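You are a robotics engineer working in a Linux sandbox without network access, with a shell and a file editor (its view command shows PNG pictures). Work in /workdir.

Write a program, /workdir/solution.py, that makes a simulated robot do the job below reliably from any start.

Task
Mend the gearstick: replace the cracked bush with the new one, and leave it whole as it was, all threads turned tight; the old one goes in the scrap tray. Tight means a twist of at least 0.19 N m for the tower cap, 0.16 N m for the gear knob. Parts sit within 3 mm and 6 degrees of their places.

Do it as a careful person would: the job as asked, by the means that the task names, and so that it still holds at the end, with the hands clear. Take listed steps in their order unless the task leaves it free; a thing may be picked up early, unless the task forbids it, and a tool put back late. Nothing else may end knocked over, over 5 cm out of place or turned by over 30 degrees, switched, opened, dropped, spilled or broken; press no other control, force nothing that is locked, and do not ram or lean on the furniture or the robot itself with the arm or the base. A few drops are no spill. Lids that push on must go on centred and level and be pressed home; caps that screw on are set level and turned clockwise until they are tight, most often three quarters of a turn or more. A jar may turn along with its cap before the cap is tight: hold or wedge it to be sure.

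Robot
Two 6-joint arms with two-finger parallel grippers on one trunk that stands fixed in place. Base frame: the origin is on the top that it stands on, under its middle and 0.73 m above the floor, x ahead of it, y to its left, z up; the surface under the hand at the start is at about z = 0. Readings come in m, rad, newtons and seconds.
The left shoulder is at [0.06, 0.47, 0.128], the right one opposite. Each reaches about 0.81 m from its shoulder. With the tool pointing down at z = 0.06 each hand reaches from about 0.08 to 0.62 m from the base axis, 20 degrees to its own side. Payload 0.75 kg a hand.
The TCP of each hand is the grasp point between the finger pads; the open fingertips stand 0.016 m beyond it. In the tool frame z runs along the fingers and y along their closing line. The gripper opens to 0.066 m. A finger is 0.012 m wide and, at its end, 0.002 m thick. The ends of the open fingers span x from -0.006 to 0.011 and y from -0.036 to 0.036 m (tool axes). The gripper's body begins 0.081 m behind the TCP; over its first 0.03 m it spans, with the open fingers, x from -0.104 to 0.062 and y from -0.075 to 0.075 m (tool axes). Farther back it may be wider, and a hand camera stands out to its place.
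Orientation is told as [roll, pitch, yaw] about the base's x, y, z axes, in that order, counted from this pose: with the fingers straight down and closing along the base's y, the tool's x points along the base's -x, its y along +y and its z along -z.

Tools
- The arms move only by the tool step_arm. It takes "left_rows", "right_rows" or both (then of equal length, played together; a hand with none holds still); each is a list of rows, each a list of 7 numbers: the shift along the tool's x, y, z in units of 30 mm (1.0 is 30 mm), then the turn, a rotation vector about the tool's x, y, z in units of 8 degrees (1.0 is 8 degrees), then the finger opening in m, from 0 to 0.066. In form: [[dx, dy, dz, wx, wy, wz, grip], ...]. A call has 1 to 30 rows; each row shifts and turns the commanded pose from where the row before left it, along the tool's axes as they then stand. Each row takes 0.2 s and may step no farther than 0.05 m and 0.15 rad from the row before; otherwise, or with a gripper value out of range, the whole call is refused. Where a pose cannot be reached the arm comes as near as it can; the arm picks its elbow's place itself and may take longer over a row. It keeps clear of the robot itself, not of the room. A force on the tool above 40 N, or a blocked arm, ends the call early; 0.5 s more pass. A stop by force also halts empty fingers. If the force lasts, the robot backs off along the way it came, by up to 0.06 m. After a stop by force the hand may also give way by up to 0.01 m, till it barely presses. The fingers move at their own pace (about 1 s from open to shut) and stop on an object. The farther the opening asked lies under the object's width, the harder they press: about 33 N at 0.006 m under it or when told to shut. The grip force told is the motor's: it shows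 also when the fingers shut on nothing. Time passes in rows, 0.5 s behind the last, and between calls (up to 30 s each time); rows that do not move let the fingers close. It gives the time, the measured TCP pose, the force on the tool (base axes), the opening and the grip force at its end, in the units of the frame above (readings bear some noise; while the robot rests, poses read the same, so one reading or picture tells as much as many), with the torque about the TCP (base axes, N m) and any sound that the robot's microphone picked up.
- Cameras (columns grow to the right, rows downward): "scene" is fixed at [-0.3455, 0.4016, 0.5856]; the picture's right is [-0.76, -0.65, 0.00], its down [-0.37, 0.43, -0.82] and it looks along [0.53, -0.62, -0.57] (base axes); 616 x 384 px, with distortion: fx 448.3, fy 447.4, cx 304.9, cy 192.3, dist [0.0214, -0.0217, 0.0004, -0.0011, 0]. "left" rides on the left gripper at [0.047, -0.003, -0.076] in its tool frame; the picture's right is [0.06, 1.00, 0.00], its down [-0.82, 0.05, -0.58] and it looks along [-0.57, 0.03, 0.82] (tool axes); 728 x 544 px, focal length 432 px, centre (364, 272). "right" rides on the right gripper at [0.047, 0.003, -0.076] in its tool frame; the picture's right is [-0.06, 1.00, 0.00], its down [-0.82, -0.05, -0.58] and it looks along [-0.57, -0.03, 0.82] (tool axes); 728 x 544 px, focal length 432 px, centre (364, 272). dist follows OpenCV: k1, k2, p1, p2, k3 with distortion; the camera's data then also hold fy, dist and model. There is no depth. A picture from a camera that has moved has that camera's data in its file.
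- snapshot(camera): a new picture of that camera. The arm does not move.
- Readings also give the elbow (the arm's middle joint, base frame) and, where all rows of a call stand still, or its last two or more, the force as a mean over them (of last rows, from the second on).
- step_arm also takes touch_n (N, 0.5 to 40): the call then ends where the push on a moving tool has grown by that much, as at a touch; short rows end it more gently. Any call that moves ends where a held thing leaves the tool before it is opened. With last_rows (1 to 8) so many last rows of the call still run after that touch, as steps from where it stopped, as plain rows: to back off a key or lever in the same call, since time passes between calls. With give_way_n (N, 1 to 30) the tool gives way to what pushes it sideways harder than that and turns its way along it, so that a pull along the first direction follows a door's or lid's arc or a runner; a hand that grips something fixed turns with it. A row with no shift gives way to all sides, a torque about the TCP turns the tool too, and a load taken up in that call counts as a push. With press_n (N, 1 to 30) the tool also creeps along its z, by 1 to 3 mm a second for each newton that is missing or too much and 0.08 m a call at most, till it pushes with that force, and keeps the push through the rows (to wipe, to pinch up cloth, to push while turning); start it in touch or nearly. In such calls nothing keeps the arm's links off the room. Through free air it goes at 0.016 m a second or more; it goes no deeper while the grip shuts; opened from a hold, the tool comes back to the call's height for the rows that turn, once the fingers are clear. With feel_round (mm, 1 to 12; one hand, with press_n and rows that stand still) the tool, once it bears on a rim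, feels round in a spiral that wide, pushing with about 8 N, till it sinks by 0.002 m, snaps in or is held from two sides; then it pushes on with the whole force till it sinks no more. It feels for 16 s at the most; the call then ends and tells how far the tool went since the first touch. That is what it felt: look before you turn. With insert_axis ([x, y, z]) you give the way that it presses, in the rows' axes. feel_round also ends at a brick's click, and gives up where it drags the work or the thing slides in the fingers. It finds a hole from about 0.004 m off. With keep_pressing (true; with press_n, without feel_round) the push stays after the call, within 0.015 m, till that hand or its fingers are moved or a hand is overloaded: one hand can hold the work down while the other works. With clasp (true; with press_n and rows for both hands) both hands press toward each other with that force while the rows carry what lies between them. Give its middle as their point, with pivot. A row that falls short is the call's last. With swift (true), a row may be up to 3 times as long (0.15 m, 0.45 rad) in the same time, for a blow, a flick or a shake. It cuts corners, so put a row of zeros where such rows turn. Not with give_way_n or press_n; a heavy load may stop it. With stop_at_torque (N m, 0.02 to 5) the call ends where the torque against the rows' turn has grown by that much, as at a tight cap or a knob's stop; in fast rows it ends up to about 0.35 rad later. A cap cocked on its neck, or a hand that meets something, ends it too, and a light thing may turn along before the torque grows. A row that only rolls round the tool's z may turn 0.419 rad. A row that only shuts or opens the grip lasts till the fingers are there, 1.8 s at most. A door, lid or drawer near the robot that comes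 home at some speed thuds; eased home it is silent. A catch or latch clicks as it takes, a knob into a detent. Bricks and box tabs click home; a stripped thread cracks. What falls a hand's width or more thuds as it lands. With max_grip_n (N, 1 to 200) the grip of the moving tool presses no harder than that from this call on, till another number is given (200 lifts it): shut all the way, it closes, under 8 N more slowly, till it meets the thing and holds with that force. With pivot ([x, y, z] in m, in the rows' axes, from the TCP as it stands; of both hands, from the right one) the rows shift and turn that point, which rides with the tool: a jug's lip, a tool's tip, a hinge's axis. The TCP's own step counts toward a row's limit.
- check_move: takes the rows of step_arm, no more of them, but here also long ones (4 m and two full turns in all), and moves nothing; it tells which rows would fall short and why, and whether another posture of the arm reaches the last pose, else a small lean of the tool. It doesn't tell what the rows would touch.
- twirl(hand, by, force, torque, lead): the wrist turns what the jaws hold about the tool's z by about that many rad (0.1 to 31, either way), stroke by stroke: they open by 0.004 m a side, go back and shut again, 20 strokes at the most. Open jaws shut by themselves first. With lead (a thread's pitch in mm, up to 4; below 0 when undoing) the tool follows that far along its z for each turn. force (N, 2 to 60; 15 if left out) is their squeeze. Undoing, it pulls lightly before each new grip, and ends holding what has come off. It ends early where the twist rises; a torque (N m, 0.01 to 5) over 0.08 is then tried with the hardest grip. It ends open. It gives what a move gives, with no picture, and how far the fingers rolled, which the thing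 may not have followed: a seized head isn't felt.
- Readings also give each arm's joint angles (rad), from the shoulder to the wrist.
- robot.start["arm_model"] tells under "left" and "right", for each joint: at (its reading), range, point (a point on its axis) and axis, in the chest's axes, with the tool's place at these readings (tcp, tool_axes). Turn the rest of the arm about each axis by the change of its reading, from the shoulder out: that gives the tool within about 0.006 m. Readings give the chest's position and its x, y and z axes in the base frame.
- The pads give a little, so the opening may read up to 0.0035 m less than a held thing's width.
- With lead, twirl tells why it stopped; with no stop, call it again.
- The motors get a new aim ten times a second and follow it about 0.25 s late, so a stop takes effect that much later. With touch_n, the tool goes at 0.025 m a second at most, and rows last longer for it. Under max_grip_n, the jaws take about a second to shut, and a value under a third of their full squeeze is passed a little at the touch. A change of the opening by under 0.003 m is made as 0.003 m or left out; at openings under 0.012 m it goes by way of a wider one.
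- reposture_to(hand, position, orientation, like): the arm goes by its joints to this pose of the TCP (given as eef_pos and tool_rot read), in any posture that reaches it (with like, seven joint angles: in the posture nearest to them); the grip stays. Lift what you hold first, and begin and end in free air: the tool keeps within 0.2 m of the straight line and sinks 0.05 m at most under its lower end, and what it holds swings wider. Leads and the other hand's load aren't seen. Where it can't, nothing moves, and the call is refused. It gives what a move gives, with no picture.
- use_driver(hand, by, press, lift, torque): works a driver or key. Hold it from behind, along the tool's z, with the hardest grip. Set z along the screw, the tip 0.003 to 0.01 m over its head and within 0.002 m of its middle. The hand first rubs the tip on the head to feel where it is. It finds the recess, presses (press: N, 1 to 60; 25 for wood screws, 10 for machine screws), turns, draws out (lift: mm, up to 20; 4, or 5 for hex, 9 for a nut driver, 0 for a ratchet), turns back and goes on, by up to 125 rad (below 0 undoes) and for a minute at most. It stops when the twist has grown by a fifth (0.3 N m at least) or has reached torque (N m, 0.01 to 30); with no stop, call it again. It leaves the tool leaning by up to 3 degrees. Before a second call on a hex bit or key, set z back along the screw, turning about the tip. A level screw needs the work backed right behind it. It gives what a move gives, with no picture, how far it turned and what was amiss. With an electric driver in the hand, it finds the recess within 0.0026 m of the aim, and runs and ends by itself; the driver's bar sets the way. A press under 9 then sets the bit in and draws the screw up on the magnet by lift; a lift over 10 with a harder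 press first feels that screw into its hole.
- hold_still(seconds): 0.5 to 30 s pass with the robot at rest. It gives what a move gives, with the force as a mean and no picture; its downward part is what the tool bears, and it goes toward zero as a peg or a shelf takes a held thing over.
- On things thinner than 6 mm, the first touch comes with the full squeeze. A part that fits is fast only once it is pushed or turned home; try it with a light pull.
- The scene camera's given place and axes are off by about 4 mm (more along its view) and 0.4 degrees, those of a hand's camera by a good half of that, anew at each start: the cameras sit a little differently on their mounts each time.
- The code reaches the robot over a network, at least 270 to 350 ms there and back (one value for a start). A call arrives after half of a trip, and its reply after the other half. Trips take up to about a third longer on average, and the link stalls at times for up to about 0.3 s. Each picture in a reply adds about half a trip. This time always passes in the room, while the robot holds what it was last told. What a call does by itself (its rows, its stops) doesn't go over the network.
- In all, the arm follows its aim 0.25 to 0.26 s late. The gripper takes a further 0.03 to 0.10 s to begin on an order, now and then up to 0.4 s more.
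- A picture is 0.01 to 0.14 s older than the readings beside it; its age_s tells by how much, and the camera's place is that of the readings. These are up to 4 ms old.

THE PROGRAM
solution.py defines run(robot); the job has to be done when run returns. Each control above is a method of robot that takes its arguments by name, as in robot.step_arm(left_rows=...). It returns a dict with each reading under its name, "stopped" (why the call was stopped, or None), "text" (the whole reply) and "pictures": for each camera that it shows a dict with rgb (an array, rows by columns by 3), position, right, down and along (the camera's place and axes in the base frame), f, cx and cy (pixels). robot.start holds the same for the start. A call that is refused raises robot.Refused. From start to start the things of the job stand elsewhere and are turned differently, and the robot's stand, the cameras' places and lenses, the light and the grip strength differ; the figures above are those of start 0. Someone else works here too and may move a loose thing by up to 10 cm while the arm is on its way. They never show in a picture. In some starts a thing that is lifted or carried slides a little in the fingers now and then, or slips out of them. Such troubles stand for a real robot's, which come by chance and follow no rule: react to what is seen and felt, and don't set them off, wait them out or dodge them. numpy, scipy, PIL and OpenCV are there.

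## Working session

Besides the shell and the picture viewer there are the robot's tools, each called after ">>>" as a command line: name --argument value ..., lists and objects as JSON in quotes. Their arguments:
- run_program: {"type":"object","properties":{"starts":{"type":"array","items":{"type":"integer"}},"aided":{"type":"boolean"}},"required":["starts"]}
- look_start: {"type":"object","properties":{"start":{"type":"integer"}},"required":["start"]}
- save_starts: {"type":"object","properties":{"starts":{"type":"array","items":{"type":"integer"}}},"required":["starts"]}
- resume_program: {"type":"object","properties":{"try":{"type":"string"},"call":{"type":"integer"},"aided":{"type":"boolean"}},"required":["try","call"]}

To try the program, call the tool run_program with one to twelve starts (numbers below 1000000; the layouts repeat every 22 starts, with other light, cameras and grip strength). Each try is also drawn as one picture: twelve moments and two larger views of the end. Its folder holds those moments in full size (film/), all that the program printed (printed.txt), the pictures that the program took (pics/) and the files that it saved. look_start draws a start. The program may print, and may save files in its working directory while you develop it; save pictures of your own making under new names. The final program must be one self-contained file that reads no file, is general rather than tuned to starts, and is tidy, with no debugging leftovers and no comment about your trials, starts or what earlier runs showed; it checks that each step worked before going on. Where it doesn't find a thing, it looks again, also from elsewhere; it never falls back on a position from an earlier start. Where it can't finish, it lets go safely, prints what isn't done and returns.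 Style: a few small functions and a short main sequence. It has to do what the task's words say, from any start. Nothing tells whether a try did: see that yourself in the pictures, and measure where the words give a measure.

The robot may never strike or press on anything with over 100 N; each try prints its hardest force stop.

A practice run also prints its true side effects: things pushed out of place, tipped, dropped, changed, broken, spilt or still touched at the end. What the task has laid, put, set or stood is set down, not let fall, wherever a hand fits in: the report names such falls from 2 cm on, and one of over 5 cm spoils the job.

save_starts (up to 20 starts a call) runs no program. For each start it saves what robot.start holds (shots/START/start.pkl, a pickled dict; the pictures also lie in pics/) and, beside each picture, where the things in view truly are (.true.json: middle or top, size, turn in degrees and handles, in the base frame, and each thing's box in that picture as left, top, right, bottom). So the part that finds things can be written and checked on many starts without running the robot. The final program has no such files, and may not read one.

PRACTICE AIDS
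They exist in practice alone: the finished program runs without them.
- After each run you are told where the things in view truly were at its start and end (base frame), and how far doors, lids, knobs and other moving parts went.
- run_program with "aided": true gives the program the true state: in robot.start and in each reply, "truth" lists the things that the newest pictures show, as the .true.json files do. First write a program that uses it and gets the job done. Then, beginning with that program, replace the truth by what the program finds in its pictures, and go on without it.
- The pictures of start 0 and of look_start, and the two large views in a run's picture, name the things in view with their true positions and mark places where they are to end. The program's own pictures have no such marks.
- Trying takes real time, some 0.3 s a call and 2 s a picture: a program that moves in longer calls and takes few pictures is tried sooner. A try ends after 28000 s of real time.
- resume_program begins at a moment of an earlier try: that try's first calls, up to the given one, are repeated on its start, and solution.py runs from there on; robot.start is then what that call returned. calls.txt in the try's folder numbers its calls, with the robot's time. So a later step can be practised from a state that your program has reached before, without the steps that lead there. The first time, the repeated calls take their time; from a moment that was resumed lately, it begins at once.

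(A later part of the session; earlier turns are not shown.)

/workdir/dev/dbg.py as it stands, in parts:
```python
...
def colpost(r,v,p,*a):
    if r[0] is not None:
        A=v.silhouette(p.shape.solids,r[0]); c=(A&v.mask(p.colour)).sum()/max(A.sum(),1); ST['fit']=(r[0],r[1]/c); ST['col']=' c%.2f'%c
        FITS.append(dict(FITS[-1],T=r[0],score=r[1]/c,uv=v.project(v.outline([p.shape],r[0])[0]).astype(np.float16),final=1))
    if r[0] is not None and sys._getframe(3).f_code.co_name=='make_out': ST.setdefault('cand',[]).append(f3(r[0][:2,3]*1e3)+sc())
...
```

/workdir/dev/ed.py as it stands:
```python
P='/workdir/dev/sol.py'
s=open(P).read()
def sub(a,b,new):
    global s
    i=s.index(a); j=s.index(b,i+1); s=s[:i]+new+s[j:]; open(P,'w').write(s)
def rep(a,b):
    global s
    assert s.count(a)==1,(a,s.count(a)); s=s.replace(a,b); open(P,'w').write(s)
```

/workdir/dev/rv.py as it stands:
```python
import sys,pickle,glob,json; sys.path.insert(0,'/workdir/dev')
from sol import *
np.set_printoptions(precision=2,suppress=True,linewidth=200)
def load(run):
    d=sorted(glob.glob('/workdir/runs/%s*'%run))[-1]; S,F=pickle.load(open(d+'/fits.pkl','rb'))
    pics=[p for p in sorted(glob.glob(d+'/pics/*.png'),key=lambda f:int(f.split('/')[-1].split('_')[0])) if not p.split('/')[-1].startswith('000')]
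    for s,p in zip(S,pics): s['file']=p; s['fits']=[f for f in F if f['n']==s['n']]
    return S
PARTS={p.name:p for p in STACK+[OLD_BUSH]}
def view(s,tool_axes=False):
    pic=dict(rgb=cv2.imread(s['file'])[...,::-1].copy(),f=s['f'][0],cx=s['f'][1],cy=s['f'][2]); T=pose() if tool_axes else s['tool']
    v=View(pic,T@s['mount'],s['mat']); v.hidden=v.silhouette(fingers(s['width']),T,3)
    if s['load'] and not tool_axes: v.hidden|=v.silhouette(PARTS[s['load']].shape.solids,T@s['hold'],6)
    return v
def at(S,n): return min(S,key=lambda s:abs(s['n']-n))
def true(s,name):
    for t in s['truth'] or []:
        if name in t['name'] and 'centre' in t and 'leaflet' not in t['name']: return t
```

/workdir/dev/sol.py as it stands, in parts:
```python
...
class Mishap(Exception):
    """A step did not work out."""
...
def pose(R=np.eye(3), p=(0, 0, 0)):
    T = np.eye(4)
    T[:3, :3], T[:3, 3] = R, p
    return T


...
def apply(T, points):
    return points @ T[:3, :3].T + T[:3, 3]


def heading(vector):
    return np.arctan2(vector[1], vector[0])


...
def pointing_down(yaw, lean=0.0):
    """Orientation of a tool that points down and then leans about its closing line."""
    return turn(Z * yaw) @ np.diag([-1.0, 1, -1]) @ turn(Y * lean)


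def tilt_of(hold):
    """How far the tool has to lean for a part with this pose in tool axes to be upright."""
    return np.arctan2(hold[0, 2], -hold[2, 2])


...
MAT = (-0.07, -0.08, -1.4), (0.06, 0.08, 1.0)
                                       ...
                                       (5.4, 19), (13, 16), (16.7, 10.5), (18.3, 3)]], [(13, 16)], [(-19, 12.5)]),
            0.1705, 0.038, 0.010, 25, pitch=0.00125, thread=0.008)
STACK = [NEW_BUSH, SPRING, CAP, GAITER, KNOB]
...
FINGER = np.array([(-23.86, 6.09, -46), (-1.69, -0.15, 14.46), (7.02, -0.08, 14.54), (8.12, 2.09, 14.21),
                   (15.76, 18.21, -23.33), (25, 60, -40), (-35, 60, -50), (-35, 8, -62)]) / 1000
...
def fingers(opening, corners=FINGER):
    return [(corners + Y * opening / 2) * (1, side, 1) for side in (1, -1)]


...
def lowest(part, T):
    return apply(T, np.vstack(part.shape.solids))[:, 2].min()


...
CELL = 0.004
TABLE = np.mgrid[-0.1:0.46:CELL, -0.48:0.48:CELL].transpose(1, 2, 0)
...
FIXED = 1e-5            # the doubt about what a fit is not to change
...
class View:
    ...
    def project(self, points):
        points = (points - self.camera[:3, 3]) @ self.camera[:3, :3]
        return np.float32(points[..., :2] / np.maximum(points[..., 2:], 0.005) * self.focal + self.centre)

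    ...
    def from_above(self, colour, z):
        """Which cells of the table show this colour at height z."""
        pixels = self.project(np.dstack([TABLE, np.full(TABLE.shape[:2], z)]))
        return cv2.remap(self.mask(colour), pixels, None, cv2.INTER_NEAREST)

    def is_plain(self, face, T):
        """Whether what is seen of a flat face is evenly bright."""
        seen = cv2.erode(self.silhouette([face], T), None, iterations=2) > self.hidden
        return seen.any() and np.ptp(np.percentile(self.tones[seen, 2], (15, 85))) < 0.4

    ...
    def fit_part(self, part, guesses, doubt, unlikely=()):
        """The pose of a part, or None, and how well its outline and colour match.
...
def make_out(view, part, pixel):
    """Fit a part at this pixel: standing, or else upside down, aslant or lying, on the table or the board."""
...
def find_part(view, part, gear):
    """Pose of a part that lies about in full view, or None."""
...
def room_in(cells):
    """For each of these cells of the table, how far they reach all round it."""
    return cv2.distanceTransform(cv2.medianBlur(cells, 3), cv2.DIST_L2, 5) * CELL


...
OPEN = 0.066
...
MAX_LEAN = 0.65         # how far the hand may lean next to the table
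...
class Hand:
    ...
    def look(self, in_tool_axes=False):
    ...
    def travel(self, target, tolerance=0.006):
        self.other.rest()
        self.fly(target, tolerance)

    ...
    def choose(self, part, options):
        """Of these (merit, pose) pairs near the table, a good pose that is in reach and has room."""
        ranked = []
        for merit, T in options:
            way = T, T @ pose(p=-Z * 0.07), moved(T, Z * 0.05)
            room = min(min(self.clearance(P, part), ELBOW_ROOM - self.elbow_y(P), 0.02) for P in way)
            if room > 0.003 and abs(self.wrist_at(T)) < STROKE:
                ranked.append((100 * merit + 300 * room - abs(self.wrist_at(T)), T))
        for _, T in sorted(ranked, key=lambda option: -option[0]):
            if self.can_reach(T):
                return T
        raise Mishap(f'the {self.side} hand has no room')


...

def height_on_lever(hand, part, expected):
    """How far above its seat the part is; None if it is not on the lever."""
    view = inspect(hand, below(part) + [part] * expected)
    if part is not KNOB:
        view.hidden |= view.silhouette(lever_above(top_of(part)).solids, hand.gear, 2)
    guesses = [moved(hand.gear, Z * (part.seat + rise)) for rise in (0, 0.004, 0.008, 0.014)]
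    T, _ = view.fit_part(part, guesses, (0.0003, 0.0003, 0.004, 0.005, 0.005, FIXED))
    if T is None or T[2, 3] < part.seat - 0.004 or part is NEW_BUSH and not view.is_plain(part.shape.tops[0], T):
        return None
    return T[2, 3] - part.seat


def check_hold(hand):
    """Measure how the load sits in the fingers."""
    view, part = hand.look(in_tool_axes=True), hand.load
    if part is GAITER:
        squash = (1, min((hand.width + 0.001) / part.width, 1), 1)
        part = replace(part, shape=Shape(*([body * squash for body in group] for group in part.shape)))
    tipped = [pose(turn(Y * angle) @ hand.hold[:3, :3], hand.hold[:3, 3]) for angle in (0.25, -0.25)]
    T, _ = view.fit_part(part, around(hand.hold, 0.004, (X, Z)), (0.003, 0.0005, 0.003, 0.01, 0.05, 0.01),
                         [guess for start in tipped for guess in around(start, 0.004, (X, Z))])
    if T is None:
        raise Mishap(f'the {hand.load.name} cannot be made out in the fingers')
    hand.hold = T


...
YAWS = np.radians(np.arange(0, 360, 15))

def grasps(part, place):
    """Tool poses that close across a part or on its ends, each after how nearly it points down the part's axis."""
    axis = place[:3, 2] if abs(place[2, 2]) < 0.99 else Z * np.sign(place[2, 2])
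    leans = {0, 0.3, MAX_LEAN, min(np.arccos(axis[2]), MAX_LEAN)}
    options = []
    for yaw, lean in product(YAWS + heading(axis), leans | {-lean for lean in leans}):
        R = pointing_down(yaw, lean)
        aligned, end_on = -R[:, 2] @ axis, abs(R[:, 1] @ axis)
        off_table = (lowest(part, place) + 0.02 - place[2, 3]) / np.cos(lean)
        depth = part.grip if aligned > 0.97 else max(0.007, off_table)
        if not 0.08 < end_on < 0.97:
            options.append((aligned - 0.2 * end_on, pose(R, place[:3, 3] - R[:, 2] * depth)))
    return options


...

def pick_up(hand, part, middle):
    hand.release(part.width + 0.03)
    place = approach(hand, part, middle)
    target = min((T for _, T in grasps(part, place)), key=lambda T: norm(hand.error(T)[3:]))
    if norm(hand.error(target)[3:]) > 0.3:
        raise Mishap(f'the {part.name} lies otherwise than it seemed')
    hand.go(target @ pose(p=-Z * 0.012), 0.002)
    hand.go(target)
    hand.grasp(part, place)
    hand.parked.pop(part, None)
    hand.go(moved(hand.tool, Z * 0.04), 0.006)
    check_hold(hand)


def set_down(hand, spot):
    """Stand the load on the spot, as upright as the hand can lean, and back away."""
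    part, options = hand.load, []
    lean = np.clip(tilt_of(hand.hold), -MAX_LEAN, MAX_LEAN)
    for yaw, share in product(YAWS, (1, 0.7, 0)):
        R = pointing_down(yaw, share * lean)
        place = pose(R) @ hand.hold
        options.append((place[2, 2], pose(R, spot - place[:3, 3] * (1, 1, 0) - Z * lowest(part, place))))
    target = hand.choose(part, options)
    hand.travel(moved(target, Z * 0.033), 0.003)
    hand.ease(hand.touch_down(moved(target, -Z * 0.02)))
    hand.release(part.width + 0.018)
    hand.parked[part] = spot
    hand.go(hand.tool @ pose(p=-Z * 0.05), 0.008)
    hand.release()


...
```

View /workdir/pics/m.png

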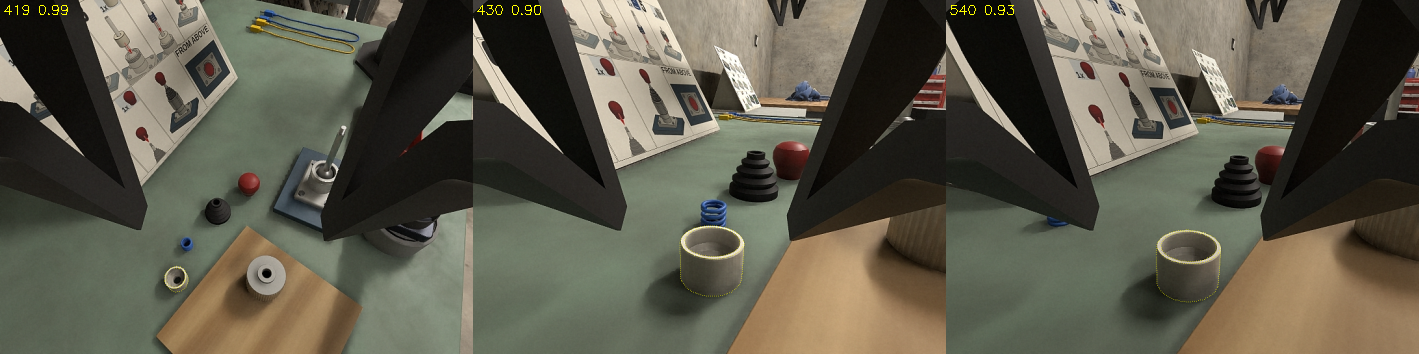

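```bash
cd /workdir; for s in 6 10; do grep -E "height_on|MISHAP|make_out|is_plain|check_hold .|!!|miss|slide False" runs/035_start$s/log.txt | sed -E 's/  */ /g; s/, /,/g; s/Mz[-0-9.]* q7 [-0-9.]* //; s/height_on_lever/H/; s/check_hold/CH/; s/ l p\[[^]]*\]//' | cut -c1-120; echo; done
```

```text
 31 46 H gear knob 0.6 sc0.88 c0.95 TRUE [180,-15,169] t0
 58 94 slide False to 196 w36.3 Fz-0 | 187.3/-7 187.6/-8 188.0/-28
 68 112 slide False to 195 w36.3 Fz3 | 183.4/-2 186.2/-13
 78 129 slide False to 200 w36.7 Fz-0 | 189.4/-17 189.4/-19
 90 150 slide False to 200 w36.1 Fz5 | 190.9/-8 190.9/-6 190.9/-11
 106 173 CH [2.1 -0.0 9.3] tilt0.5 sc0.99 c0.91 w36.4 Fz-8 TRUE [180,-14,209] t0
 133 214 H gaiter 0.4 sc0.94 c0.86 TRUE [179,-14,113] t0
 143 227 go miss [0.4 -2.2 -1.4]
 153 239 CH [-1.8 -0.0 -0.9] tilt-0.2 sc0.83 c0.95 w43.2 Fz-8 TRUE [179,-14,219] t1
 178 275 H tower cap 0.3 sc0.86 c0.76 TRUE [179,-14,77] t0
 195 306 slide False to 103 w51.7 Fz-4 | 90.7/-11 91.3/-15
 204 322 slide False to 104 w51.6 Fz-4 | 92.3/-9 92.9/-16
 224 350 CH [-0.7 0.0 10.3] tilt0.2 sc0.76 c0.90 w51.9 Fz-8 TRUE [179,-12,211] t1
 253 392 H spring 0.2 sc1.74 c0.39 TRUE [179,-13,82] t0
 275 421 CH [-1.3 -0.1 10.3] tilt2.6 sc0.81 c0.77 w17.2 Fz-8 TRUE [179,-14,210] t0
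 308 465 H cracked bush -1.3 sc0.97 c0.66 TRUE [179,-13,64] t0
 327 490 CH [-3.1 -0.0 16.7] tilt-1.6 sc0.82 c0.89 r p[181.0 -20.3 222.7] w30.4 Fz-6 TRUE [178,-12,207] t1
 355 530 is_plain 0.95
 355 530 H new bush None sc0.79 c0.46 TRUE [64,175,16] t29
 368 552 make_out [54.8 164.1 13.9] ax[-26.4 -9.8 61.6] sc0.95 c0.76 TRUE [64,175,16] t29 
 374 562 CH [-1.4 0.1 14.8] tilt2.1 sc0.88 c0.16 w30.6 Fz-6 TRUE [64,175,56] t27
 379 571 CH [-1.3 0.0 14.3] tilt2.1 sc0.96 c0.83 w30.6 Fz5 TRUE [180,-14,190] t1
 407 607 is_plain 0.33
 407 607 H new bush -1.6 sc1.00 c0.73 TRUE [179,-13,64] t0
 408 607 H spring None sc0.36 TRUE [294,171,8] t0
 420 624 make_out [291.7 164.6 9.1] ax[-0.5 0.5 89.3] sc0.79 c0.83 TRUE [294,171,8] t0 
 426 634 CH [-1.8 0.1 9.9] tilt2.8 sc0.97 c0.77 w17.2 Fz-6 TRUE [294,172,47] t0
 431 642 CH [-1.6 0.0 9.5] tilt3.1 sc0.82 c0.78 w17.2 Fz5 TRUE [180,-13,188] t3
 458 676 H spring -0.2 sc1.67 c0.39 TRUE [179,-13,82] t0
 459 676 H tower cap None sc0.27 TRUE [250,110,23] t0
 472 696 make_out [246.6 101.8 23.3] ax[-2.2 -0.6 87.7] sc0.69 c0.86 TRUE [250,110,23] t0 
 480 707 CH [0.1 0.1 11.1] tilt-0.2 sc0.72 c0.79 w51.9 Fz-6 TRUE [249,112,61] t0
 485 718 CH [0.0 0.1 11.2] tilt-0.3 sc0.74 c0.89 w51.9 Fz5 TRUE [179,-14,201] t1
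 519 763 slide False to 102 w51.7 Fz-0 | 90.4/-10 91.2/-15(0,-2)
 615 877 H tower cap 0.3 sc0.79 c0.74 TRUE [178,-10,77] t0
 616 877 H gaiter None sc0.20 TRUE [181,114,19] t0
 630 900 make_out [177.4 104.3 21.2] ax[0.7 -0.0 89.3] sc0.87 c0.94 TRUE [181,114,19] t0 
 637 911 CH [1.3 -0.0 -1.8] tilt0.6 sc0.85 c0.93 w36.1 Fz-5 TRUE [181,115,58] t0
 641 919 CH [1.1 0.0 -1.7] tilt0.2 sc0.78 c0.94 w36.1 Fz4 TRUE [178,-10,198] t0
 669 955 H gaiter 0.1 sc0.93 c0.87 TRUE [178,-10,113] t0
 670 955 H gear knob None sc0.17 TRUE [287,48,19] t0
 680 970 MISHAP the gear knob is not as it was seen
 683 975 H gear knob None sc0.19 TRUE [218,119,19] t0
 698 997 make_out [214.5 110.5 22.0] ax[-2.2 0.2 87.8] sc0.76 c0.97 TRUE [218,119,19] t0 
 704 1005 CH [-0.1 0.1 9.6] tilt0.2 sc0.95 c0.91 w36.7 Fz-6 TRUE [218,121,57] t1
 709 1015 CH [0.1 0.1 9.4] tilt-0.3 sc0.97 c0.92 w36.7 Fz5 TRUE [179,-9,196] t1
 725 1038 slide False to 199 w36.7 Fz4 | 187.2/2 187.5/-0 187.8/-8 190.0/-0 190.1/-11
 950 1304 H gear knob 0.7 sc0.89 c0.95 TRUE [178,-10,169] t0

 30 48 H gear knob 0.7 sc0.89 c0.96 TRUE [130,-15,169] t0
 56 97 slide False to 196 w36.6 Fz2 | 187.1/-9 187.1/-13
 67 117 slide False to 198 w36.1 Fz2 | 185.8/-6 188.5/-12
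 78 136 slide False to 200 w36.3 Fz3 | 189.1/-8 191.4/-10 191.4/-14
 89 156 slide False to 202 w36.6 Fz3 | 192.9/-7 193.0/-12
 103 178 CH [2.8 -0.0 8.5] tilt0.5 sc1.00 c0.90 w36.1 Fz-7 TRUE [131,-14,207] t0
 129 219 H gaiter 0.7 sc0.93 c0.85 TRUE [130,-15,113] t0
 144 239 CH [-1.3 0.0 -2.6] tilt0.9 sc0.82 c0.95 w43.2 Fz-6 TRUE [129,-15,219] t0
 169 277 H tower cap 0.5 sc0.92 c0.81 TRUE [130,-15,77] t0
 191 316 slide False to 104 w51.7 Fz-4 | 92.2/-9 92.7/-16
 201 334 slide False to 106 w51.5 Fz-2 | 94.4/-8 94.5/-12
 220 363 CH [-0.3 -0.0 9.3] tilt-0.0 sc0.76 c0.90 w51.5 Fz-4 TRUE [129,-13,211] t1
 248 407 H spring -0.4 sc1.71 c0.41 TRUE [130,-12,82] t0
 270 436 CH [-1.5 -0.0 10.7] tilt2.4 sc0.94 c0.78 w17.0 Fz-7 TRUE [131,-11,209] t0
 304 485 H cracked bush -0.7 sc0.94 c0.66 TRUE [131,-12,64] t0
 327 516 CH [-2.3 0.0 18.9] tilt-2.4 sc0.85 c0.88 r p[133.4 -17.2 219.3] w30.1 Fz-5 TRUE [132,-13,201] t1
 355 559 is_plain 0.96
 355 559 H new bush None sc0.80 c0.47 TRUE [-23,250,19] t0
 370 586 make_out [-20.7 249.3 18.6] ax[-0.6 -1.9 88.0] sc0.90 c0.77 TRUE [-23,250,19] t0 
 376 596 CH [-1.0 0.0 14.6] tilt-2.0 sc0.88 c0.64 w30.6 Fz-6 TRUE [-22,248,59] t0
 381 605 CH [-1.0 0.0 14.6] tilt-2.1 sc0.83 c0.87 w30.6 Fz4 TRUE [131,-12,189] t2
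 412 647 is_plain 0.33
 412 647 H new bush -1.4 sc1.03 c0.70 TRUE [130,-12,64] t0
 413 647 H spring None sc0.50 TRUE [202,189,8] t0
 427 670 make_out [201.8 189.2 8.2] ax[0.0 1.6 88.4] sc0.93 c0.89 TRUE [202,189,8] t0 
 435 683 CH [1.0 -0.1 12.0] tilt-14.2 sc0.87 c0.84 w17.3 Fz-6 TRUE [200,190,48] t0
 464 726 make_out [97.0 182.6 18.0] ax[-0.1 0.9 89.1] sc0.88 c0.74 TRUE [96,182,17] t0 
 470 735 CH [-1.9 -0.0 10.5] tilt2.6 sc0.94 c0.67 w17.0 Fz-4 TRUE [95,181,58] t0
 475 744 CH [-1.9 -0.0 10.5] tilt2.5 sc0.89 c0.78 w17.0 Fz4 TRUE [132,-12,185] t3
 503 782 H spring -0.7 sc1.69 c0.42 TRUE [131,-12,82] t0
 504 782 H tower cap None sc0.40 TRUE [276,105,23] t0
 520 810 make_out [277.0 105.1 23.8] ax[-1.9 0.1 88.1] sc0.71 c0.85 TRUE [276,105,23] t0 
 526 819 CH [-0.5 0.0 10.9] tilt-0.4 sc0.78 c0.73 w51.5 Fz-6 TRUE [276,105,57] t0
 531 831 CH [-0.4 -0.0 10.7] tilt-0.4 sc0.74 c0.90 w51.5 Fz4 TRUE [131,-13,201] t1
 559 871 slide False to 104 w51.5 Fz-1 | 92.1/-11 92.2/-14
 651 989 H tower cap 0.4 sc0.97 c0.83 TRUE [130,-11,77] t0
 652 989 H gaiter None sc0.20 TRUE [204,113,19] t0
 664 1008 make_out [204.3 113.2 20.4] ax[0.1 -0.9 89.1] sc0.88 c0.95 TRUE [204,113,19] t0 
 672 1020 CH [-0.5 0.0 -1.8] tilt0.2 sc0.84 c0.93 w35.2 Fz-6 TRUE [204,115,56] t0
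 676 1028 CH [-0.5 0.0 -1.8] tilt0.2 sc0.83 c0.94 w35.2 Fz5 TRUE [132,-11,197] t0
 703 1064 H gaiter 0.5 sc0.90 c0.86 TRUE [130,-10,113] t0
 704 1064 H gear knob None sc0.21 TRUE [241,40,19] t0
 717 1084 make_out [241.2 40.6 22.6] ax[-0.9 1.0 88.6] sc0.88 c0.95 TRUE [241,40,19] t0 
 723 1093 CH [-0.0 0.0 8.6] tilt-0.4 sc1.01 c0.90 w36.1 Fz-6 TRUE [241,40,56] t1
 728 1104 CH [-0.0 -0.0 8.6] tilt-0.5 sc1.01 c0.92 w36.1 Fz3 TRUE [131,-9,196] t1
 741 1124 slide False to 199 w36.1 Fz0 | 187.4/-4 190.3/-17
 785 1181 go miss [-1.2 1.1 -3.1]
 958 1392 H gear knob 0.9 sc0.90 c0.96 TRUE [130,-11,169] t0
```

```bash
cd /workdir/dev; cat > /tmp/e5.py <<'E'
from ed import *
rep("""    T, _ = view.fit_part(part, guesses, (0.0003, 0.0003, 0.004, 0.005, 0.005, FIXED))
    if T is None or T[2, 3]""","""    T, match = view.fit_part(part, guesses, (0.0003, 0.0003, 0.004, 0.005, 0.005, FIXED))
    if match < 0.2 or T[2, 3]""")
sub("def grasps(part","def pick_up(",'''def snags(T, part, mat):
    """Whether a fingertip at this pose would come down low on anything but the bare mat."""
    tips = apply(T, np.vstack(fingers(min(part.width + 0.03, OPEN), FINGER[1:4])))
    cells = np.clip((tips[:, :2] - TABLE[0, 0]) / CELL + 0.5, 0, np.subtract(mat.shape, 1)).astype(int)
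    return np.any((tips[:, 2] < 0.012) & (mat[tuple(cells.T)] < 0.006))


def grasps(part, place, mat=None):
    """Tool poses that close across a part or on its ends, each after its merit: best is down the part's axis."""
    axis = place[:3, 2] if abs(place[2, 2]) < 0.99 else Z * np.sign(place[2, 2])
    leans = {0, 0.3, MAX_LEAN, min(np.arccos(axis[2]), MAX_LEAN)}
    options = []
    for yaw, lean in product(YAWS + heading(axis), leans | {-lean for lean in leans}):
        R = pointing_down(yaw, lean)
        aligned, end_on = -R[:, 2] @ axis, abs(R[:, 1] @ axis)
        if not 0.08 < end_on < 0.97:
            off_table = (lowest(part, place) + 0.021 - place[2, 3]) / np.cos(lean)
            T = pose(R, place[:3, 3] - R[:, 2] * (part.grip if aligned > 0.97 else max(0.007, off_table)))
            options.append((aligned - 0.2 * end_on - (mat is not None and snags(T, part, mat)), T))
    return options


def approach(hand, part, middle):
    """Go to just before a loose part, looking till two views agree on how it lies; returns its pose."""
    hand.travel(hand.choose(part, grasps(part, pose(p=middle))) @ pose(p=-Z * 0.07), 0.004)
    view = hand.look()
    place, mat = find_part(view, part, hand.gear), room_in(view.from_above(MAT, 0))
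    for _ in range(4):
        if place is None or lowest(part, place) < -0.007:
            break
        hand.travel(hand.choose(part, grasps(part, place, mat)) @ pose(p=-Z * 0.045), 0.004)
        view = hand.look()
        before, (place, _) = place, make_out(view, part, view.project(place[:3, 3]))
        if place is not None and place[:3, 2] @ before[:3, 2] > 0.98 and norm((place - before)[:3, 3]) < 0.012:
            return place
    raise Mishap(f'the {part.name} is not as it was seen')


''')
sub("def set_down(","    target = hand.choose(part, options)",'''def placings(hand, spot):
    """Tool poses that put the load on the spot, each after its merit.

    Best is upright, next lying with its top away from the lever; it should not have far to topple.
    """
    lean, away = np.clip(tilt_of(hand.hold), -MAX_LEAN, MAX_LEAN), spot - hand.gear[:3, 3]
    options = []
    for yaw, share in product(YAWS, (1, 0.7, 0)):
        R = pointing_down(yaw, share * lean)
        place = pose(R) @ hand.hold
        tilt = np.arccos(np.clip(place[2, 2], -1, 1))
        stable = round(tilt / (np.pi / 2)) * np.pi / 2
        merit = np.cos(stable) - 1.5 * abs(tilt - stable) + 0.1 * place[:3, 2] @ away / norm(away)
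        options.append((merit, pose(R, spot - place[:3, 3] * (1, 1, 0) - Z * lowest(hand.load, place))))
    return options


def set_down(hand, spot):
    part = hand.load
''')
rep("target = hand.choose(part, options)","target = hand.choose(part, placings(hand, spot))")
E
PYTHONPATH=. python3 /tmp/e5.py; ./mk; python3 -c "import sol"
```

```text
(no output)
```

```bash
cd /workdir/dev; cat > /tmp/e6.py <<'E'
from ed import *
rep("(15, 85))) < 0.4","(15, 85))) < 0.6")
rep("0.1705, 0.038","0.171, 0.038")
E
PYTHONPATH=. python3 /tmp/e6.py; sed -i 's/A=v.silhouette(p.shape.solids,r\[0\]); c=(A&v.mask(p.colour)).sum()\/max(A.sum(),1);/A=v.silhouette(p.shape.solids,r[0])>v.hidden; c=max((A\&v.mask(p.colour)).sum()\/max(A.sum(),1),1e-3);/' dbg.py; ./mk; ./V 035_start10 435 470 -z 130 -c 2 -s 1.2; python3 - <<'E'
import sys; sys.path.insert(0,'/workdir/dev')
from rv import *
S=load('035_start10')
for f in at(S,435)['fits']: print(round(f['score'],2),f['T'][:3,3]*1e3,np.degrees(tilt_of(f['T'])))
E
```

```text
0.78 [ 0.97 -0.07 12.02] -14.21672541923095
0.79 [ 3.07 -0.19  8.72] 2.099479984929571
0.8 [ 0.95 -0.08 12.06] 165.88243010124225
0.87 [ 0.97 -0.07 12.02] -14.21672541923095
```

View /workdir/pics/m.png

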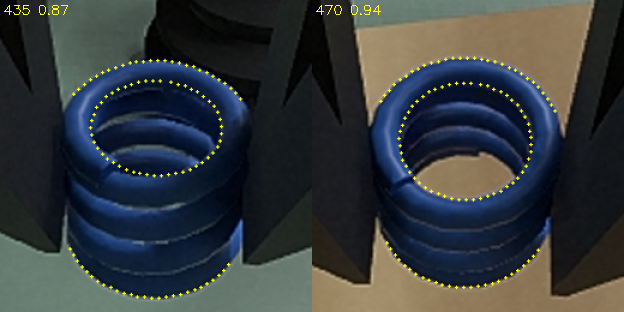

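```bash
cd /workdir/dev; sed -i 's/(100 \* merit + 300 \* room/(200 * merit + 300 * room/' sol.py; ./mk; grep -c "200 \* merit" ../solution.py
```

```text
1
```

>>> run_program --starts '[8,1,13,3]' --aided true

```text
start 8: the program ran to its end; ended at 877 s after 554 calls; force stops 0; side effects: gl spring is still touched; picture: runs/036_start8/film.png
truly, at the start (base frame, m): gearstick middle [0.13, -0.015, 0.031], turned -90.0 degrees; gear lever rod middle [0.13, -0.015, 0.093], turned -90.0 degrees; new bush middle [0.164, 0.094, 0.016], turned -7.0 degrees; lever gaiter middle [0.13, -0.015, 0.113], turned -90.0 degrees; tower cap middle [0.13, -0.015, 0.077], turned -90.0 degrees; gear knob middle [0.13, -0.015, 0.169], turned -90.0 degrees; scrap tray top [0.047, -0.214, 0.004], turned 95.0 degrees; yellow plug middle [0.459, -0.46, 0.007], turned 90.0 degrees; yellow plug middle [0.459, -0.5, 0.007], turned 90.0 degrees; gearstick leaflet middle [0.506, -0.032, 0.133], turned -93.0 degrees; blue plug middle [0.459, -0.52, 0.007], turned 90.0 degrees; yellow test lead middle [0.303, -0.48, 0.003]; blue plug middle [0.459, -0.56, 0.007], turned 90.0 degrees; blue test lead middle [0.303, -0.54, 0.003]; spare parts board middle [0.133, 0.223, 0.005], turned -101.0 degrees; scrap tray middle [0.047, -0.214, 0.018], turned -85.0 degrees
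truly, at the end (base frame, m): gearstick middle [0.13, -0.014, 0.031], turned -90.0 degrees; gear lever rod middle [0.13, -0.014, 0.093], turned -88.0 degrees; new bush middle [0.13, -0.014, 0.064], turned -45.0 degrees; lever spring middle [0.13, -0.015, 0.207], turned -106.0 degrees; lever gaiter middle [0.269, 0.107, 0.019], turned -96.0 degrees; tower cap middle [0.197, 0.263, 0.032], turned -16.0 degrees; gear knob middle [0.237, 0.042, 0.019], turned -112.0 degrees; cracked bush middle [0.044, -0.185, 0.014], turned -82.0 degrees; scrap tray top [0.047, -0.214, 0.004], turned 95.0 degrees; yellow test lead middle [0.303, -0.48, 0.003]; scrap tray middle [0.047, -0.214, 0.018], turned -85.0 degrees; yellow plug middle [0.459, -0.46, 0.007], turned 90.0 degrees; blue test lead middle [0.303, -0.54, 0.003]; spare parts board middle [0.133, 0.223, 0.005], turned -101.0 degrees; yellow plug middle [0.459, -0.5, 0.007], turned 90.0 degrees; blue plug middle [0.459, -0.52, 0.007], turned 90.0 degrees
Trouble (put on the spring): the spring has slid in the fingers
Trouble (put on the spring): the left hand has no room
Trouble (put on the spring): the left hand has no room
Trouble (put on the spring): the left hand has no room
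Trouble (put on the spring): the left hand has no room
Trouble (clear the hands): the left hand has no room
Trouble (clear the hands): the left hand has no room
Trouble (clear the hands): the left hand has no room
Trouble (clear the hands): the left hand has no room
Trouble (clear the hands): the left hand has no room
Trouble (clear the hands): the left hand has no room
Trouble (clear the hands): the left hand has no room
Trouble (clear the hands): the left hand has no room
Trouble (clear the hands): the left hand has no room
Trouble (clear the hands): the left hand has no room
Not done: put on the spring, put on the tower cap, put on the gaiter, put on the gear knob

start 1: the program ran to its end; ended at 1408 s after 1022 calls; force stops 0; side effects: none; picture: runs/036_start1/film.png
truly, at the start (base frame, m): gearstick middle [0.18, 0.035, 0.031], turned -90.0 degrees; new bush middle [0.17, 0.272, 0.019], turned 97.0 degrees; lever gaiter middle [0.18, 0.035, 0.113], turned -90.0 degrees; tower cap middle [0.18, 0.035, 0.077], turned -90.0 degrees; gear knob middle [0.18, 0.035, 0.169], turned -90.0 degrees; gearstick leaflet middle [0.519, 0.127, 0.133], turned -75.0 degrees; scrap tray middle [0.192, -0.195, 0.018], turned -61.0 degrees; spare parts board middle [0.138, 0.259, 0.005], turned -68.0 degrees; yellow test lead middle [0.353, -0.43, 0.003]; yellow plug middle [0.509, -0.41, 0.007], turned 90.0 degrees; red test lead middle [0.353, 0.5, 0.003]; yellow plug middle [0.509, -0.45, 0.007], turned 90.0 degrees; blue test lead middle [0.353, -0.49, 0.003]; red plug middle [0.509, 0.48, 0.007], turned 90.0 degrees; blue plug middle [0.509, -0.47, 0.007], turned 90.0 degrees
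truly, at the end (base frame, m): gearstick middle [0.182, 0.039, 0.031], turned -88.0 degrees; gear lever rod middle [0.182, 0.039, 0.093], turned -90.0 degrees; lever gaiter middle [0.182, 0.039, 0.113], turned -88.0 degrees; tower cap middle [0.182, 0.039, 0.077], turned 130.0 degrees; gear knob middle [0.182, 0.039, 0.169], turned -171.0 degrees; cracked bush middle [0.18, -0.182, 0.014], turned -105.0 degrees; scrap tray top [0.192, -0.195, 0.004], turned 119.0 degrees; yellow test lead middle [0.353, -0.43, 0.003]; spare parts board middle [0.138, 0.259, 0.005], turned -68.0 degrees; blue test lead middle [0.353, -0.49, 0.003]; scrap tray middle [0.192, -0.195, 0.018], turned -61.0 degrees; red test lead middle [0.353, 0.5, 0.003]; yellow plug middle [0.509, -0.41, 0.007], turned 90.0 degrees; yellow plug middle [0.509, -0.45, 0.007], turned 90.0 degrees; green test lead middle [0.353, 0.56, 0.003]; gearstick leaflet middle [0.519, 0.127, 0.133], turned -75.0 degrees
Trouble (scrap the cracked bush): the cracked bush is not in the tray
The gearstick is mended.

start 13: the program ran to its end; ended at 1129 s after 768 calls; force stops 0; side effects: none; picture: runs/036_start13/film.png
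truly, at the start (base frame, m): gearstick middle [0.13, -0.015, 0.031], turned -90.0 degrees; gear lever rod middle [0.13, -0.015, 0.093], turned -90.0 degrees; new bush middle [0.086, 0.247, 0.019], turned 1.0 degrees; lever gaiter middle [0.13, -0.015, 0.113], turned -90.0 degrees; tower cap middle [0.13, -0.015, 0.077], turned -90.0 degrees; gear knob middle [0.13, -0.015, 0.169], turned -90.0 degrees; scrap tray top [0.167, -0.27, 0.004], turned 121.0 degrees; gearstick leaflet middle [0.485, -0.015, 0.133], turned -108.0 degrees; scrap tray middle [0.167, -0.27, 0.018], turned -59.0 degrees; spare parts board middle [0.066, 0.226, 0.005], turned -122.0 degrees; yellow test lead middle [0.303, -0.48, 0.003]; yellow plug middle [0.459, -0.46, 0.007], turned 90.0 degrees; blue test lead middle [0.303, -0.54, 0.003]; yellow plug middle [0.459, -0.5, 0.007], turned 90.0 degrees; blue plug middle [0.459, -0.52, 0.007], turned 90.0 degrees
truly, at the end (base frame, m): gearstick middle [0.131, -0.01, 0.031], turned -89.0 degrees; gear lever rod middle [0.131, -0.01, 0.093], turned -88.0 degrees; lever gaiter middle [0.169, 0.105, 0.016], turned 102.0 degrees; tower cap middle [0.131, -0.01, 0.077], turned 79.0 degrees; gear knob middle [0.236, 0.045, 0.019], turned -112.0 degrees; cracked bush middle [0.165, -0.246, 0.014], turned -112.0 degrees; scrap tray top [0.167, -0.27, 0.004], turned 121.0 degrees; red test lead middle [0.303, 0.45, 0.003]; scrap tray middle [0.167, -0.27, 0.018], turned -59.0 degrees; yellow test lead middle [0.303, -0.48, 0.003]; green test lead middle [0.303, 0.51, 0.003]; red plug middle [0.459, 0.43, 0.007], turned 90.0 degrees; yellow plug middle [0.459, -0.46, 0.007], turned 90.0 degrees; red plug middle [0.459, 0.47, 0.007], turned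 90.0 degrees; blue test lead middle [0.303, -0.54, 0.003]; green plug middle [0.459, 0.49, 0.007], turned 90.0 degrees
Trouble (put on the gaiter): stopped in row 7 (left hand): the held thing left the tool; the commanded pose is now the measured one
Trouble (put on the gaiter): the gaiter is not as it was seen
Trouble (put on the gaiter): the gaiter is not as it was seen
Trouble (put on the gaiter): the gaiter is not as it was seen
Trouble (put on the gaiter): the gaiter is not as it was seen
Not done: put on the gaiter, put on the gear knob

start 3: the program ran to its end; ended at 1329 s after 949 calls; force stops 0; side effects: none; picture: runs/036_start3/film.png
truly, at the start (base frame, m): gearstick middle [0.13, 0.035, 0.031], turned -90.0 degrees; new bush middle [0.018, 0.206, 0.019], turned -70.0 degrees; lever gaiter middle [0.13, 0.035, 0.113], turned -90.0 degrees; tower cap middle [0.13, 0.035, 0.077], turned -90.0 degrees; gear knob middle [0.13, 0.035, 0.169], turned -90.0 degrees; scrap tray top [0.028, -0.192, 0.004], turned 77.0 degrees; gearstick leaflet middle [0.485, 0.107, 0.133], turned -74.0 degrees; spare parts board middle [0.114, 0.256, 0.005], turned -89.0 degrees; scrap tray middle [0.028, -0.192, 0.018], turned -103.0 degrees; yellow test lead middle [0.303, -0.43, 0.003]; yellow plug middle [0.459, -0.41, 0.007], turned 90.0 degrees; yellow plug middle [0.459, -0.45, 0.007], turned 90.0 degrees; blue test lead middle [0.303, -0.49, 0.003]; blue plug middle [0.459, -0.47, 0.007], turned 90.0 degrees
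truly, at the end (base frame, m): gearstick middle [0.131, 0.041, 0.031], turned -88.0 degrees; gear lever rod middle [0.131, 0.041, 0.093], turned -89.0 degrees; lever gaiter middle [0.131, 0.042, 0.113], turned 14.0 degrees; tower cap middle [0.131, 0.041, 0.077], turned 81.0 degrees; gear knob middle [0.131, 0.041, 0.169], turned 88.0 degrees; cracked bush middle [0.036, -0.167, 0.014], turned -81.0 degrees; scrap tray top [0.028, -0.192, 0.004], turned 77.0 degrees; yellow test lead middle [0.303, -0.43, 0.003]; blue test lead middle [0.303, -0.49, 0.003]; red test lead middle [0.303, 0.5, 0.003]; yellow plug middle [0.459, -0.41, 0.007], turned 90.0 degrees; spare parts board middle [0.114, 0.256, 0.005], turned -89.0 degrees; yellow plug middle [0.459, -0.45, 0.007], turned 90.0 degrees; blue plug middle [0.459, -0.47, 0.007], turned 90.0 degrees; gearstick leaflet middle [0.485, 0.107, 0.133], turned -74.0 degrees; blue plug middle [0.459, -0.51, 0.007], turned 90.0 degrees
Trouble (take off the gaiter): stopped in row 1 (left hand): the held thing left the tool; the commanded pose is now the measured one
The gearstick is mended.
```

```bash
cd /workdir; dev/R 036_start8 375 560 "locate|reddest|is_plain|slide True|touch_down" 150 | head -48; echo; grep -n -B12 -A14 "not in the tray" runs/036_start1/log.txt | sed -E 's/  */ /g' | cut -c1-140; echo; dev/R 036_start13 655 720 "locate|reddest|is_plain|free_spot" 150; echo;  grep -B3 -A6 "MISHAP" runs/036_start3/log.txt | sed -E 's/  */ /g' | cut -c1-170
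```

```text
378 find_part new bush [164.4 94.7 17.7] ax[-7.4 -82.6 -0.3] TRUE [164,94,16] t90 
379 choose wrist157 lean0 room19
385 make_out [164.3 94.3 18.3] ax[-7.5 -82.4 -1.4] sc0.90 c0.99 TRUE [164,94,16] t90 
389 grasp l p[164.6 93.6 24.4] w30.6 Fz3 Mz-0.06 q7 2.78
391 check_hold [-1.1 0.0 7.8] tilt88.9 sc0.87 c0.97 l p[163.5 93.8 61.7] w30.6 Fz-6 Mz0.04 q7 2.77 TRUE [163,95,53] t91
391 set_down left
392 choose wrist-76 lean0 room30
414 find_part new bush [291.2 245.1 20.4] ax[-25.1 -63.2 -8.9] TRUE [293,242,16] t90 
414 free_spot [156.0 172.0]
414 pick_up new bush left
416 choose wrist-1 lean0 room27
419 find_part new bush [293.2 242.9 18.8] ax[30.1 59.8 -0.9] TRUE [293,242,16] t90 
420 choose wrist-77 lean-37 room45
425 make_out [290.7 244.4 16.1] ax[30.1 59.9 0.1] sc0.97 c0.64 TRUE [293,242,16] t90 
431 grasp l p[294.3 247.0 23.0] w30.6 Fz-0 Mz-0.02 q7 -2.23
433 check_hold [1.1 -0.0 7.7] tilt52.8 sc0.98 c0.43 l p[293.9 246.9 63.7] w30.6 Fz-5 Mz0.05 q7 -2.12 TRUE [294,241,57] t90
433 set_down left
434 choose wrist-107 lean37 room4
452 find_part new bush [150.8 170.8 10.6] ax[0.2 12.8 77.2] TRUE [151,174,19] t0 
452 free_spot [296.0 240.0]
452 pick_up new bush left
454 choose wrist73 lean0 room4
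457 find_part new bush [152.0 174.8 20.9] ax[-0.2 -0.9 89.1] TRUE [151,174,19] t0 
458 choose wrist58 lean0 room4
462 make_out [151.9 174.7 21.0] ax[-0.3 -0.6 89.3] sc0.99 c0.86 TRUE [151,174,19] t0 
467 grasp l p[150.9 175.5 34.0] w30.4 Fz3 Mz0.06 q7 1.06
469 check_hold [-1.2 -0.1 13.3] tilt0.4 sc0.96 c0.90 l p[150.7 175.1 75.2] w30.4 Fz-4 Mz0.01 q7 1.04 TRUE [151,174,61] t1
469 lower_onto_lever new bush left
474 check_hold [-1.4 -0.0 13.5] tilt-2.2 sc0.80 c0.91 l p[129.4 -14.6 203.7] w30.4 Fz4 Mz-0.11 q7 0.01 TRUE [129,-15,190] t0
497 height_on_lever new bush -0.4 sc0.77 c0.95 TRUE [130,-14,64] t0
497 put_on spring
498 height_on_lever spring None sc0.51 
501 find_part spring [282.5 181.6 8.8] ax[-1.1 -1.5 88.1] TRUE [283,179,8] t0 
501 free_spot [156.0 172.0]
501 pick_up spring left
503 choose wrist-23 lean0 room22
507 find_part spring [283.4 179.9 11.9] ax[-0.1 1.2 88.8] TRUE [283,179,8] t0 
508 choose wrist-23 lean0 room20
510 make_out [283.4 179.8 11.1] ax[-0.2 1.1 88.9] sc0.84 c0.82 TRUE [283,179,8] t0 
517 grasp l p[284.6 177.8 23.9] w17.4 Fz0 Mz-0.05 q7 -0.34
519 check_hold [1.6 -0.1 13.4] tilt1.8 sc0.82 c0.82 l p[282.2 178.9 62.9] w17.4 Fz-6 Mz0.11 q7 -0.35 TRUE [281,180,47] t0
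519 lower_onto_lever spring left
524 check_hold [-0.8 0.3 17.0] tilt7.0 sc0.85 c0.85 l p[131.2 -17.3 202.8] w17.4 Fz6 Mz0.07 q7 0.01 TRUE [131,-15,188] t2
524 MISHAP the spring has slid in the fingers
524 let_go left
528 check_hold [-0.9 0.3 17.2] tilt7.3 sc0.86 c0.84 l p[130.5 -16.6 221.9] w17.4 Fz-8 Mz0.06 q7 0.01 TRUE [130,-14,207] t2
528 set_down left
528 MISHAP the left hand has no room

77- 313 476 reddest [176.8 -180.0 0.0] 52 TRUE [192, -195, 18] t0
78- 313 476 lift_off cracked bush right
79- 316 480 locate sc0.79 g[179.0 27.8] yaw178.3 skew[-4.2 -0.1 4.9] sag-2.8 TRUE [180, 35, 31] t0
80- 316 480 height_on_lever cracked bush -1.2 sc0.70 c0.90 TRUE [180, 35, 64] t0
81- 327 496 grasp r p[179.1 28.6 81.6] w30.2 Fz3 Mz0.09 q7 0.04
82- 336 507 slide True to 220 r p[179.9 28.1 218.2] w30.2 Fz
83- 337 507 check_hold [-1.9 -0.0 17.9] tilt-0.6 sc0.83 c0.91 r p[179.9 28.1 218.2] w30.2 Fz-6 Mz0.10 q7 0.08 TRUE [181, 35, 201] t2
84- 340 512 reddest [181.2 -181.2 0.0] 42 TRUE [192, -195, 18] t0
85- 340 512 set_down right
86- 341 512 choose wrist-7 lean-1 room58
87- 354 530 touch_down 12 to 8 r p[180.6 -181.7 31.1] w30.2 Fz15 Mz-0.06 q7 0.11 | 56.3/2 54.4/4(-2,-2) 51.3/3 47.6/2 44.7/3 41.6/4 36.9/2 3
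88- 360 537 find_part cracked bush [136.0 126.3 16.5] ax[5.4 -31.9 -57.5] TRUE [181, -181, 14] t0 
89: 360 537 MISHAP the cracked bush is not in the tray
90- 360 537 scrap cracked bush
91- 363 543 free_spot [284.0 -44.0]
92- 364 543 reddest [186.0 -202.0 0.0] 55 TRUE [192, -195, 18] t0
93- 366 546 reddest [178.0 -185.0 0.0] 54 TRUE [192, -195, 18] t0
94- 368 547 reddest [176.8 -180.0 0.0] 52 TRUE [192, -195, 18] t0
95- 368 547 lift_off cracked bush right
96- 371 551 locate sc0.78 c0.93 g[178.9 28.0] yaw178.2 skew[-4.2 -0.1 4.9] sag-3.2 TRUE [180, 35, 31] t0
97- 371 551 height_on_lever cracked bush None sc0.55 TRUE [181, -181, 14] t0
98- 374 556 find_part cracked bush [175.7 -188.0 10.2] ax[-1.1 -0.9 88.6] TRUE [181, -181, 14] t0 
99- 374 556 free_spot [284.0 -44.0]
100- 374 556 pick_up cracked bush right
101- 376 558 choose wrist7 lean0 room79
102- 379 563 find_part cracked bush [176.6 -185.7 12.8] ax[-0.7 0.1 89.3] TRUE [181, -181, 14] t0 
103- 380 563 choose wrist7 lean0 room76

659 twists 0.13 0.12 0.11 0.12 0.15 0.17 0.14 0.12 0.15 0.10 0.12 0.13 0.14 0.16 0.15 0.14 0.10 0.15 0.13 0.13 0.14 0.18 0.16 0.12 0.17 0.14 0.10 0.11
666 grasp l p[125.9 -14.7 89.0] w51.8 Fz-4 Mz0.00 q7 2.81
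682 twists 0.16 0.15 0.16 0.16 0.14 0.08 0.15 0.19 0.17 0.17 0.13 0.32 0.47 0.50 0.53 l p[126.1 -13.8 88.9] w51.8 Fz-0 Mz0.53 q7 -0.21
688 height_on_lever tower cap 0.5 sc0.81 c0.93 TRUE [131,-10,77] t0
688 put_on gaiter
689 height_on_lever gaiter None sc0.18 TRUE [176,119,19] t0
692 find_part gaiter [170.8 124.9 21.5] ax[0.2 4.4 85.6] TRUE [176,119,19] t0 
692 pick_up gaiter left
694 choose wrist27 lean0 room26
698 find_part gaiter [171.2 115.0 19.8] ax[-0.9 -0.7 88.8] TRUE [176,119,19] t0 
699 choose wrist28 lean0 room19
701 make_out [171.6 114.3 19.3] ax[0.2 -1.0 89.0] sc0.87 c0.95 TRUE [176,119,19] t0 
707 grasp l p[170.2 115.2 17.6] w36.7 Fz4 Mz0.08 q7 0.44
709 check_hold [-2.4 0.0 -1.1] tilt0.1 sc0.74 c0.96 l p[172.1 113.1 55.6] w36.7 Fz-6 Mz0.05 q7 0.44 TRUE [177,117,57] t0
709 lower_onto_lever gaiter left
711 !! stopped in row 7 (left hand): the held thing left the tool; 
711 MISHAP stopped in row 7 (left hand): the held thing left the tool; 
711 let_go left
715 put_on gaiter
717 height_on_lever gaiter None sc0.19 TRUE [169,105,16] t114
720 find_part gaiter [168.0 117.1 26.2] ax[0.7 39.8 50.2] TRUE [169,105,16] t114 
720 pick_up gaiter left

 133 218 height_on_lever gaiter -0.0 sc0.80 c0.96 TRUE [131, 36, 113] t0
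 144 234 grasp l p[125.1 36.5 110.4] w43.2 Fz4 Mz-0.09 q7 -0.09
 146 237 !! stopped in row 1 (left hand): the held thing left the tool; the commanded pose is now the measured one []
 146 237 MISHAP stopped in row 1 (left hand): the held thing left the tool; the commanded pose is now the measured one
 146 237 let_go left
 157 252 slide True to 220 l p[126.0 37.7 221.1] w31.3 Fz
 158 252 check_hold [3.8 0.0 1.9] tilt15.3 sc0.55 c0.99 l p[126.0 37.7 221.1] w31.3 Fz-6 Mz-0.12 q7 -0.07 TRUE [132, 35, 208] t1
 158 252 set_down left
 159 252 choose wrist89 lean15 room26
 171 272 touch_down 8 to -0 l p[257.7 140.4 31.6] w31.3 Fz11 Mz-0.06 q7 1.11 | 49.6/3 47.0/4 44.2/4 41.4/3 38.6/4 37.0/6 33.5/6(2,1) 31.8/5(2,2) 31.6/11(2,2)
```

```bash
cd /workdir; dev/R 036_start13 720 770 "locate|reddest|is_plain|free_spot|height_on|put_on|let_go|pick_up" 130 | head -14;  dev/V 036_start13 709 720 726 732 -z 200 -c 4 -s 0.9
```

```text
720 find_part gaiter [168.0 117.1 26.2] ax[0.7 39.8 50.2] TRUE [169,105,16] t114 
722 choose wrist43 lean0 room30
726 find_part gaiter None TRUE [169,105,16] t114 
726 MISHAP the gaiter is not as it was seen
732 find_part gaiter [169.8 114.8 31.2] ax[-9.4 79.4 -4.9] TRUE [169,105,16] t114 
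734 choose wrist43 lean0 room29
738 find_part gaiter None TRUE [169,105,16] t114 
738 MISHAP the gaiter is not as it was seen
744 find_part gaiter None TRUE [169,105,16] t114 
747 find_part gaiter [165.6 100.1 26.0] ax[-12.9 -22.4 63.8] TRUE [169,105,16] t114 
749 choose wrist59 lean0 room16
753 find_part gaiter None TRUE [169,105,16] t114 
753 MISHAP the gaiter is not as it was seen
759 find_part gaiter [168.4 119.9 34.5] ax[6.6 38.2 51.0] TRUE [169,105,16] t114 
```

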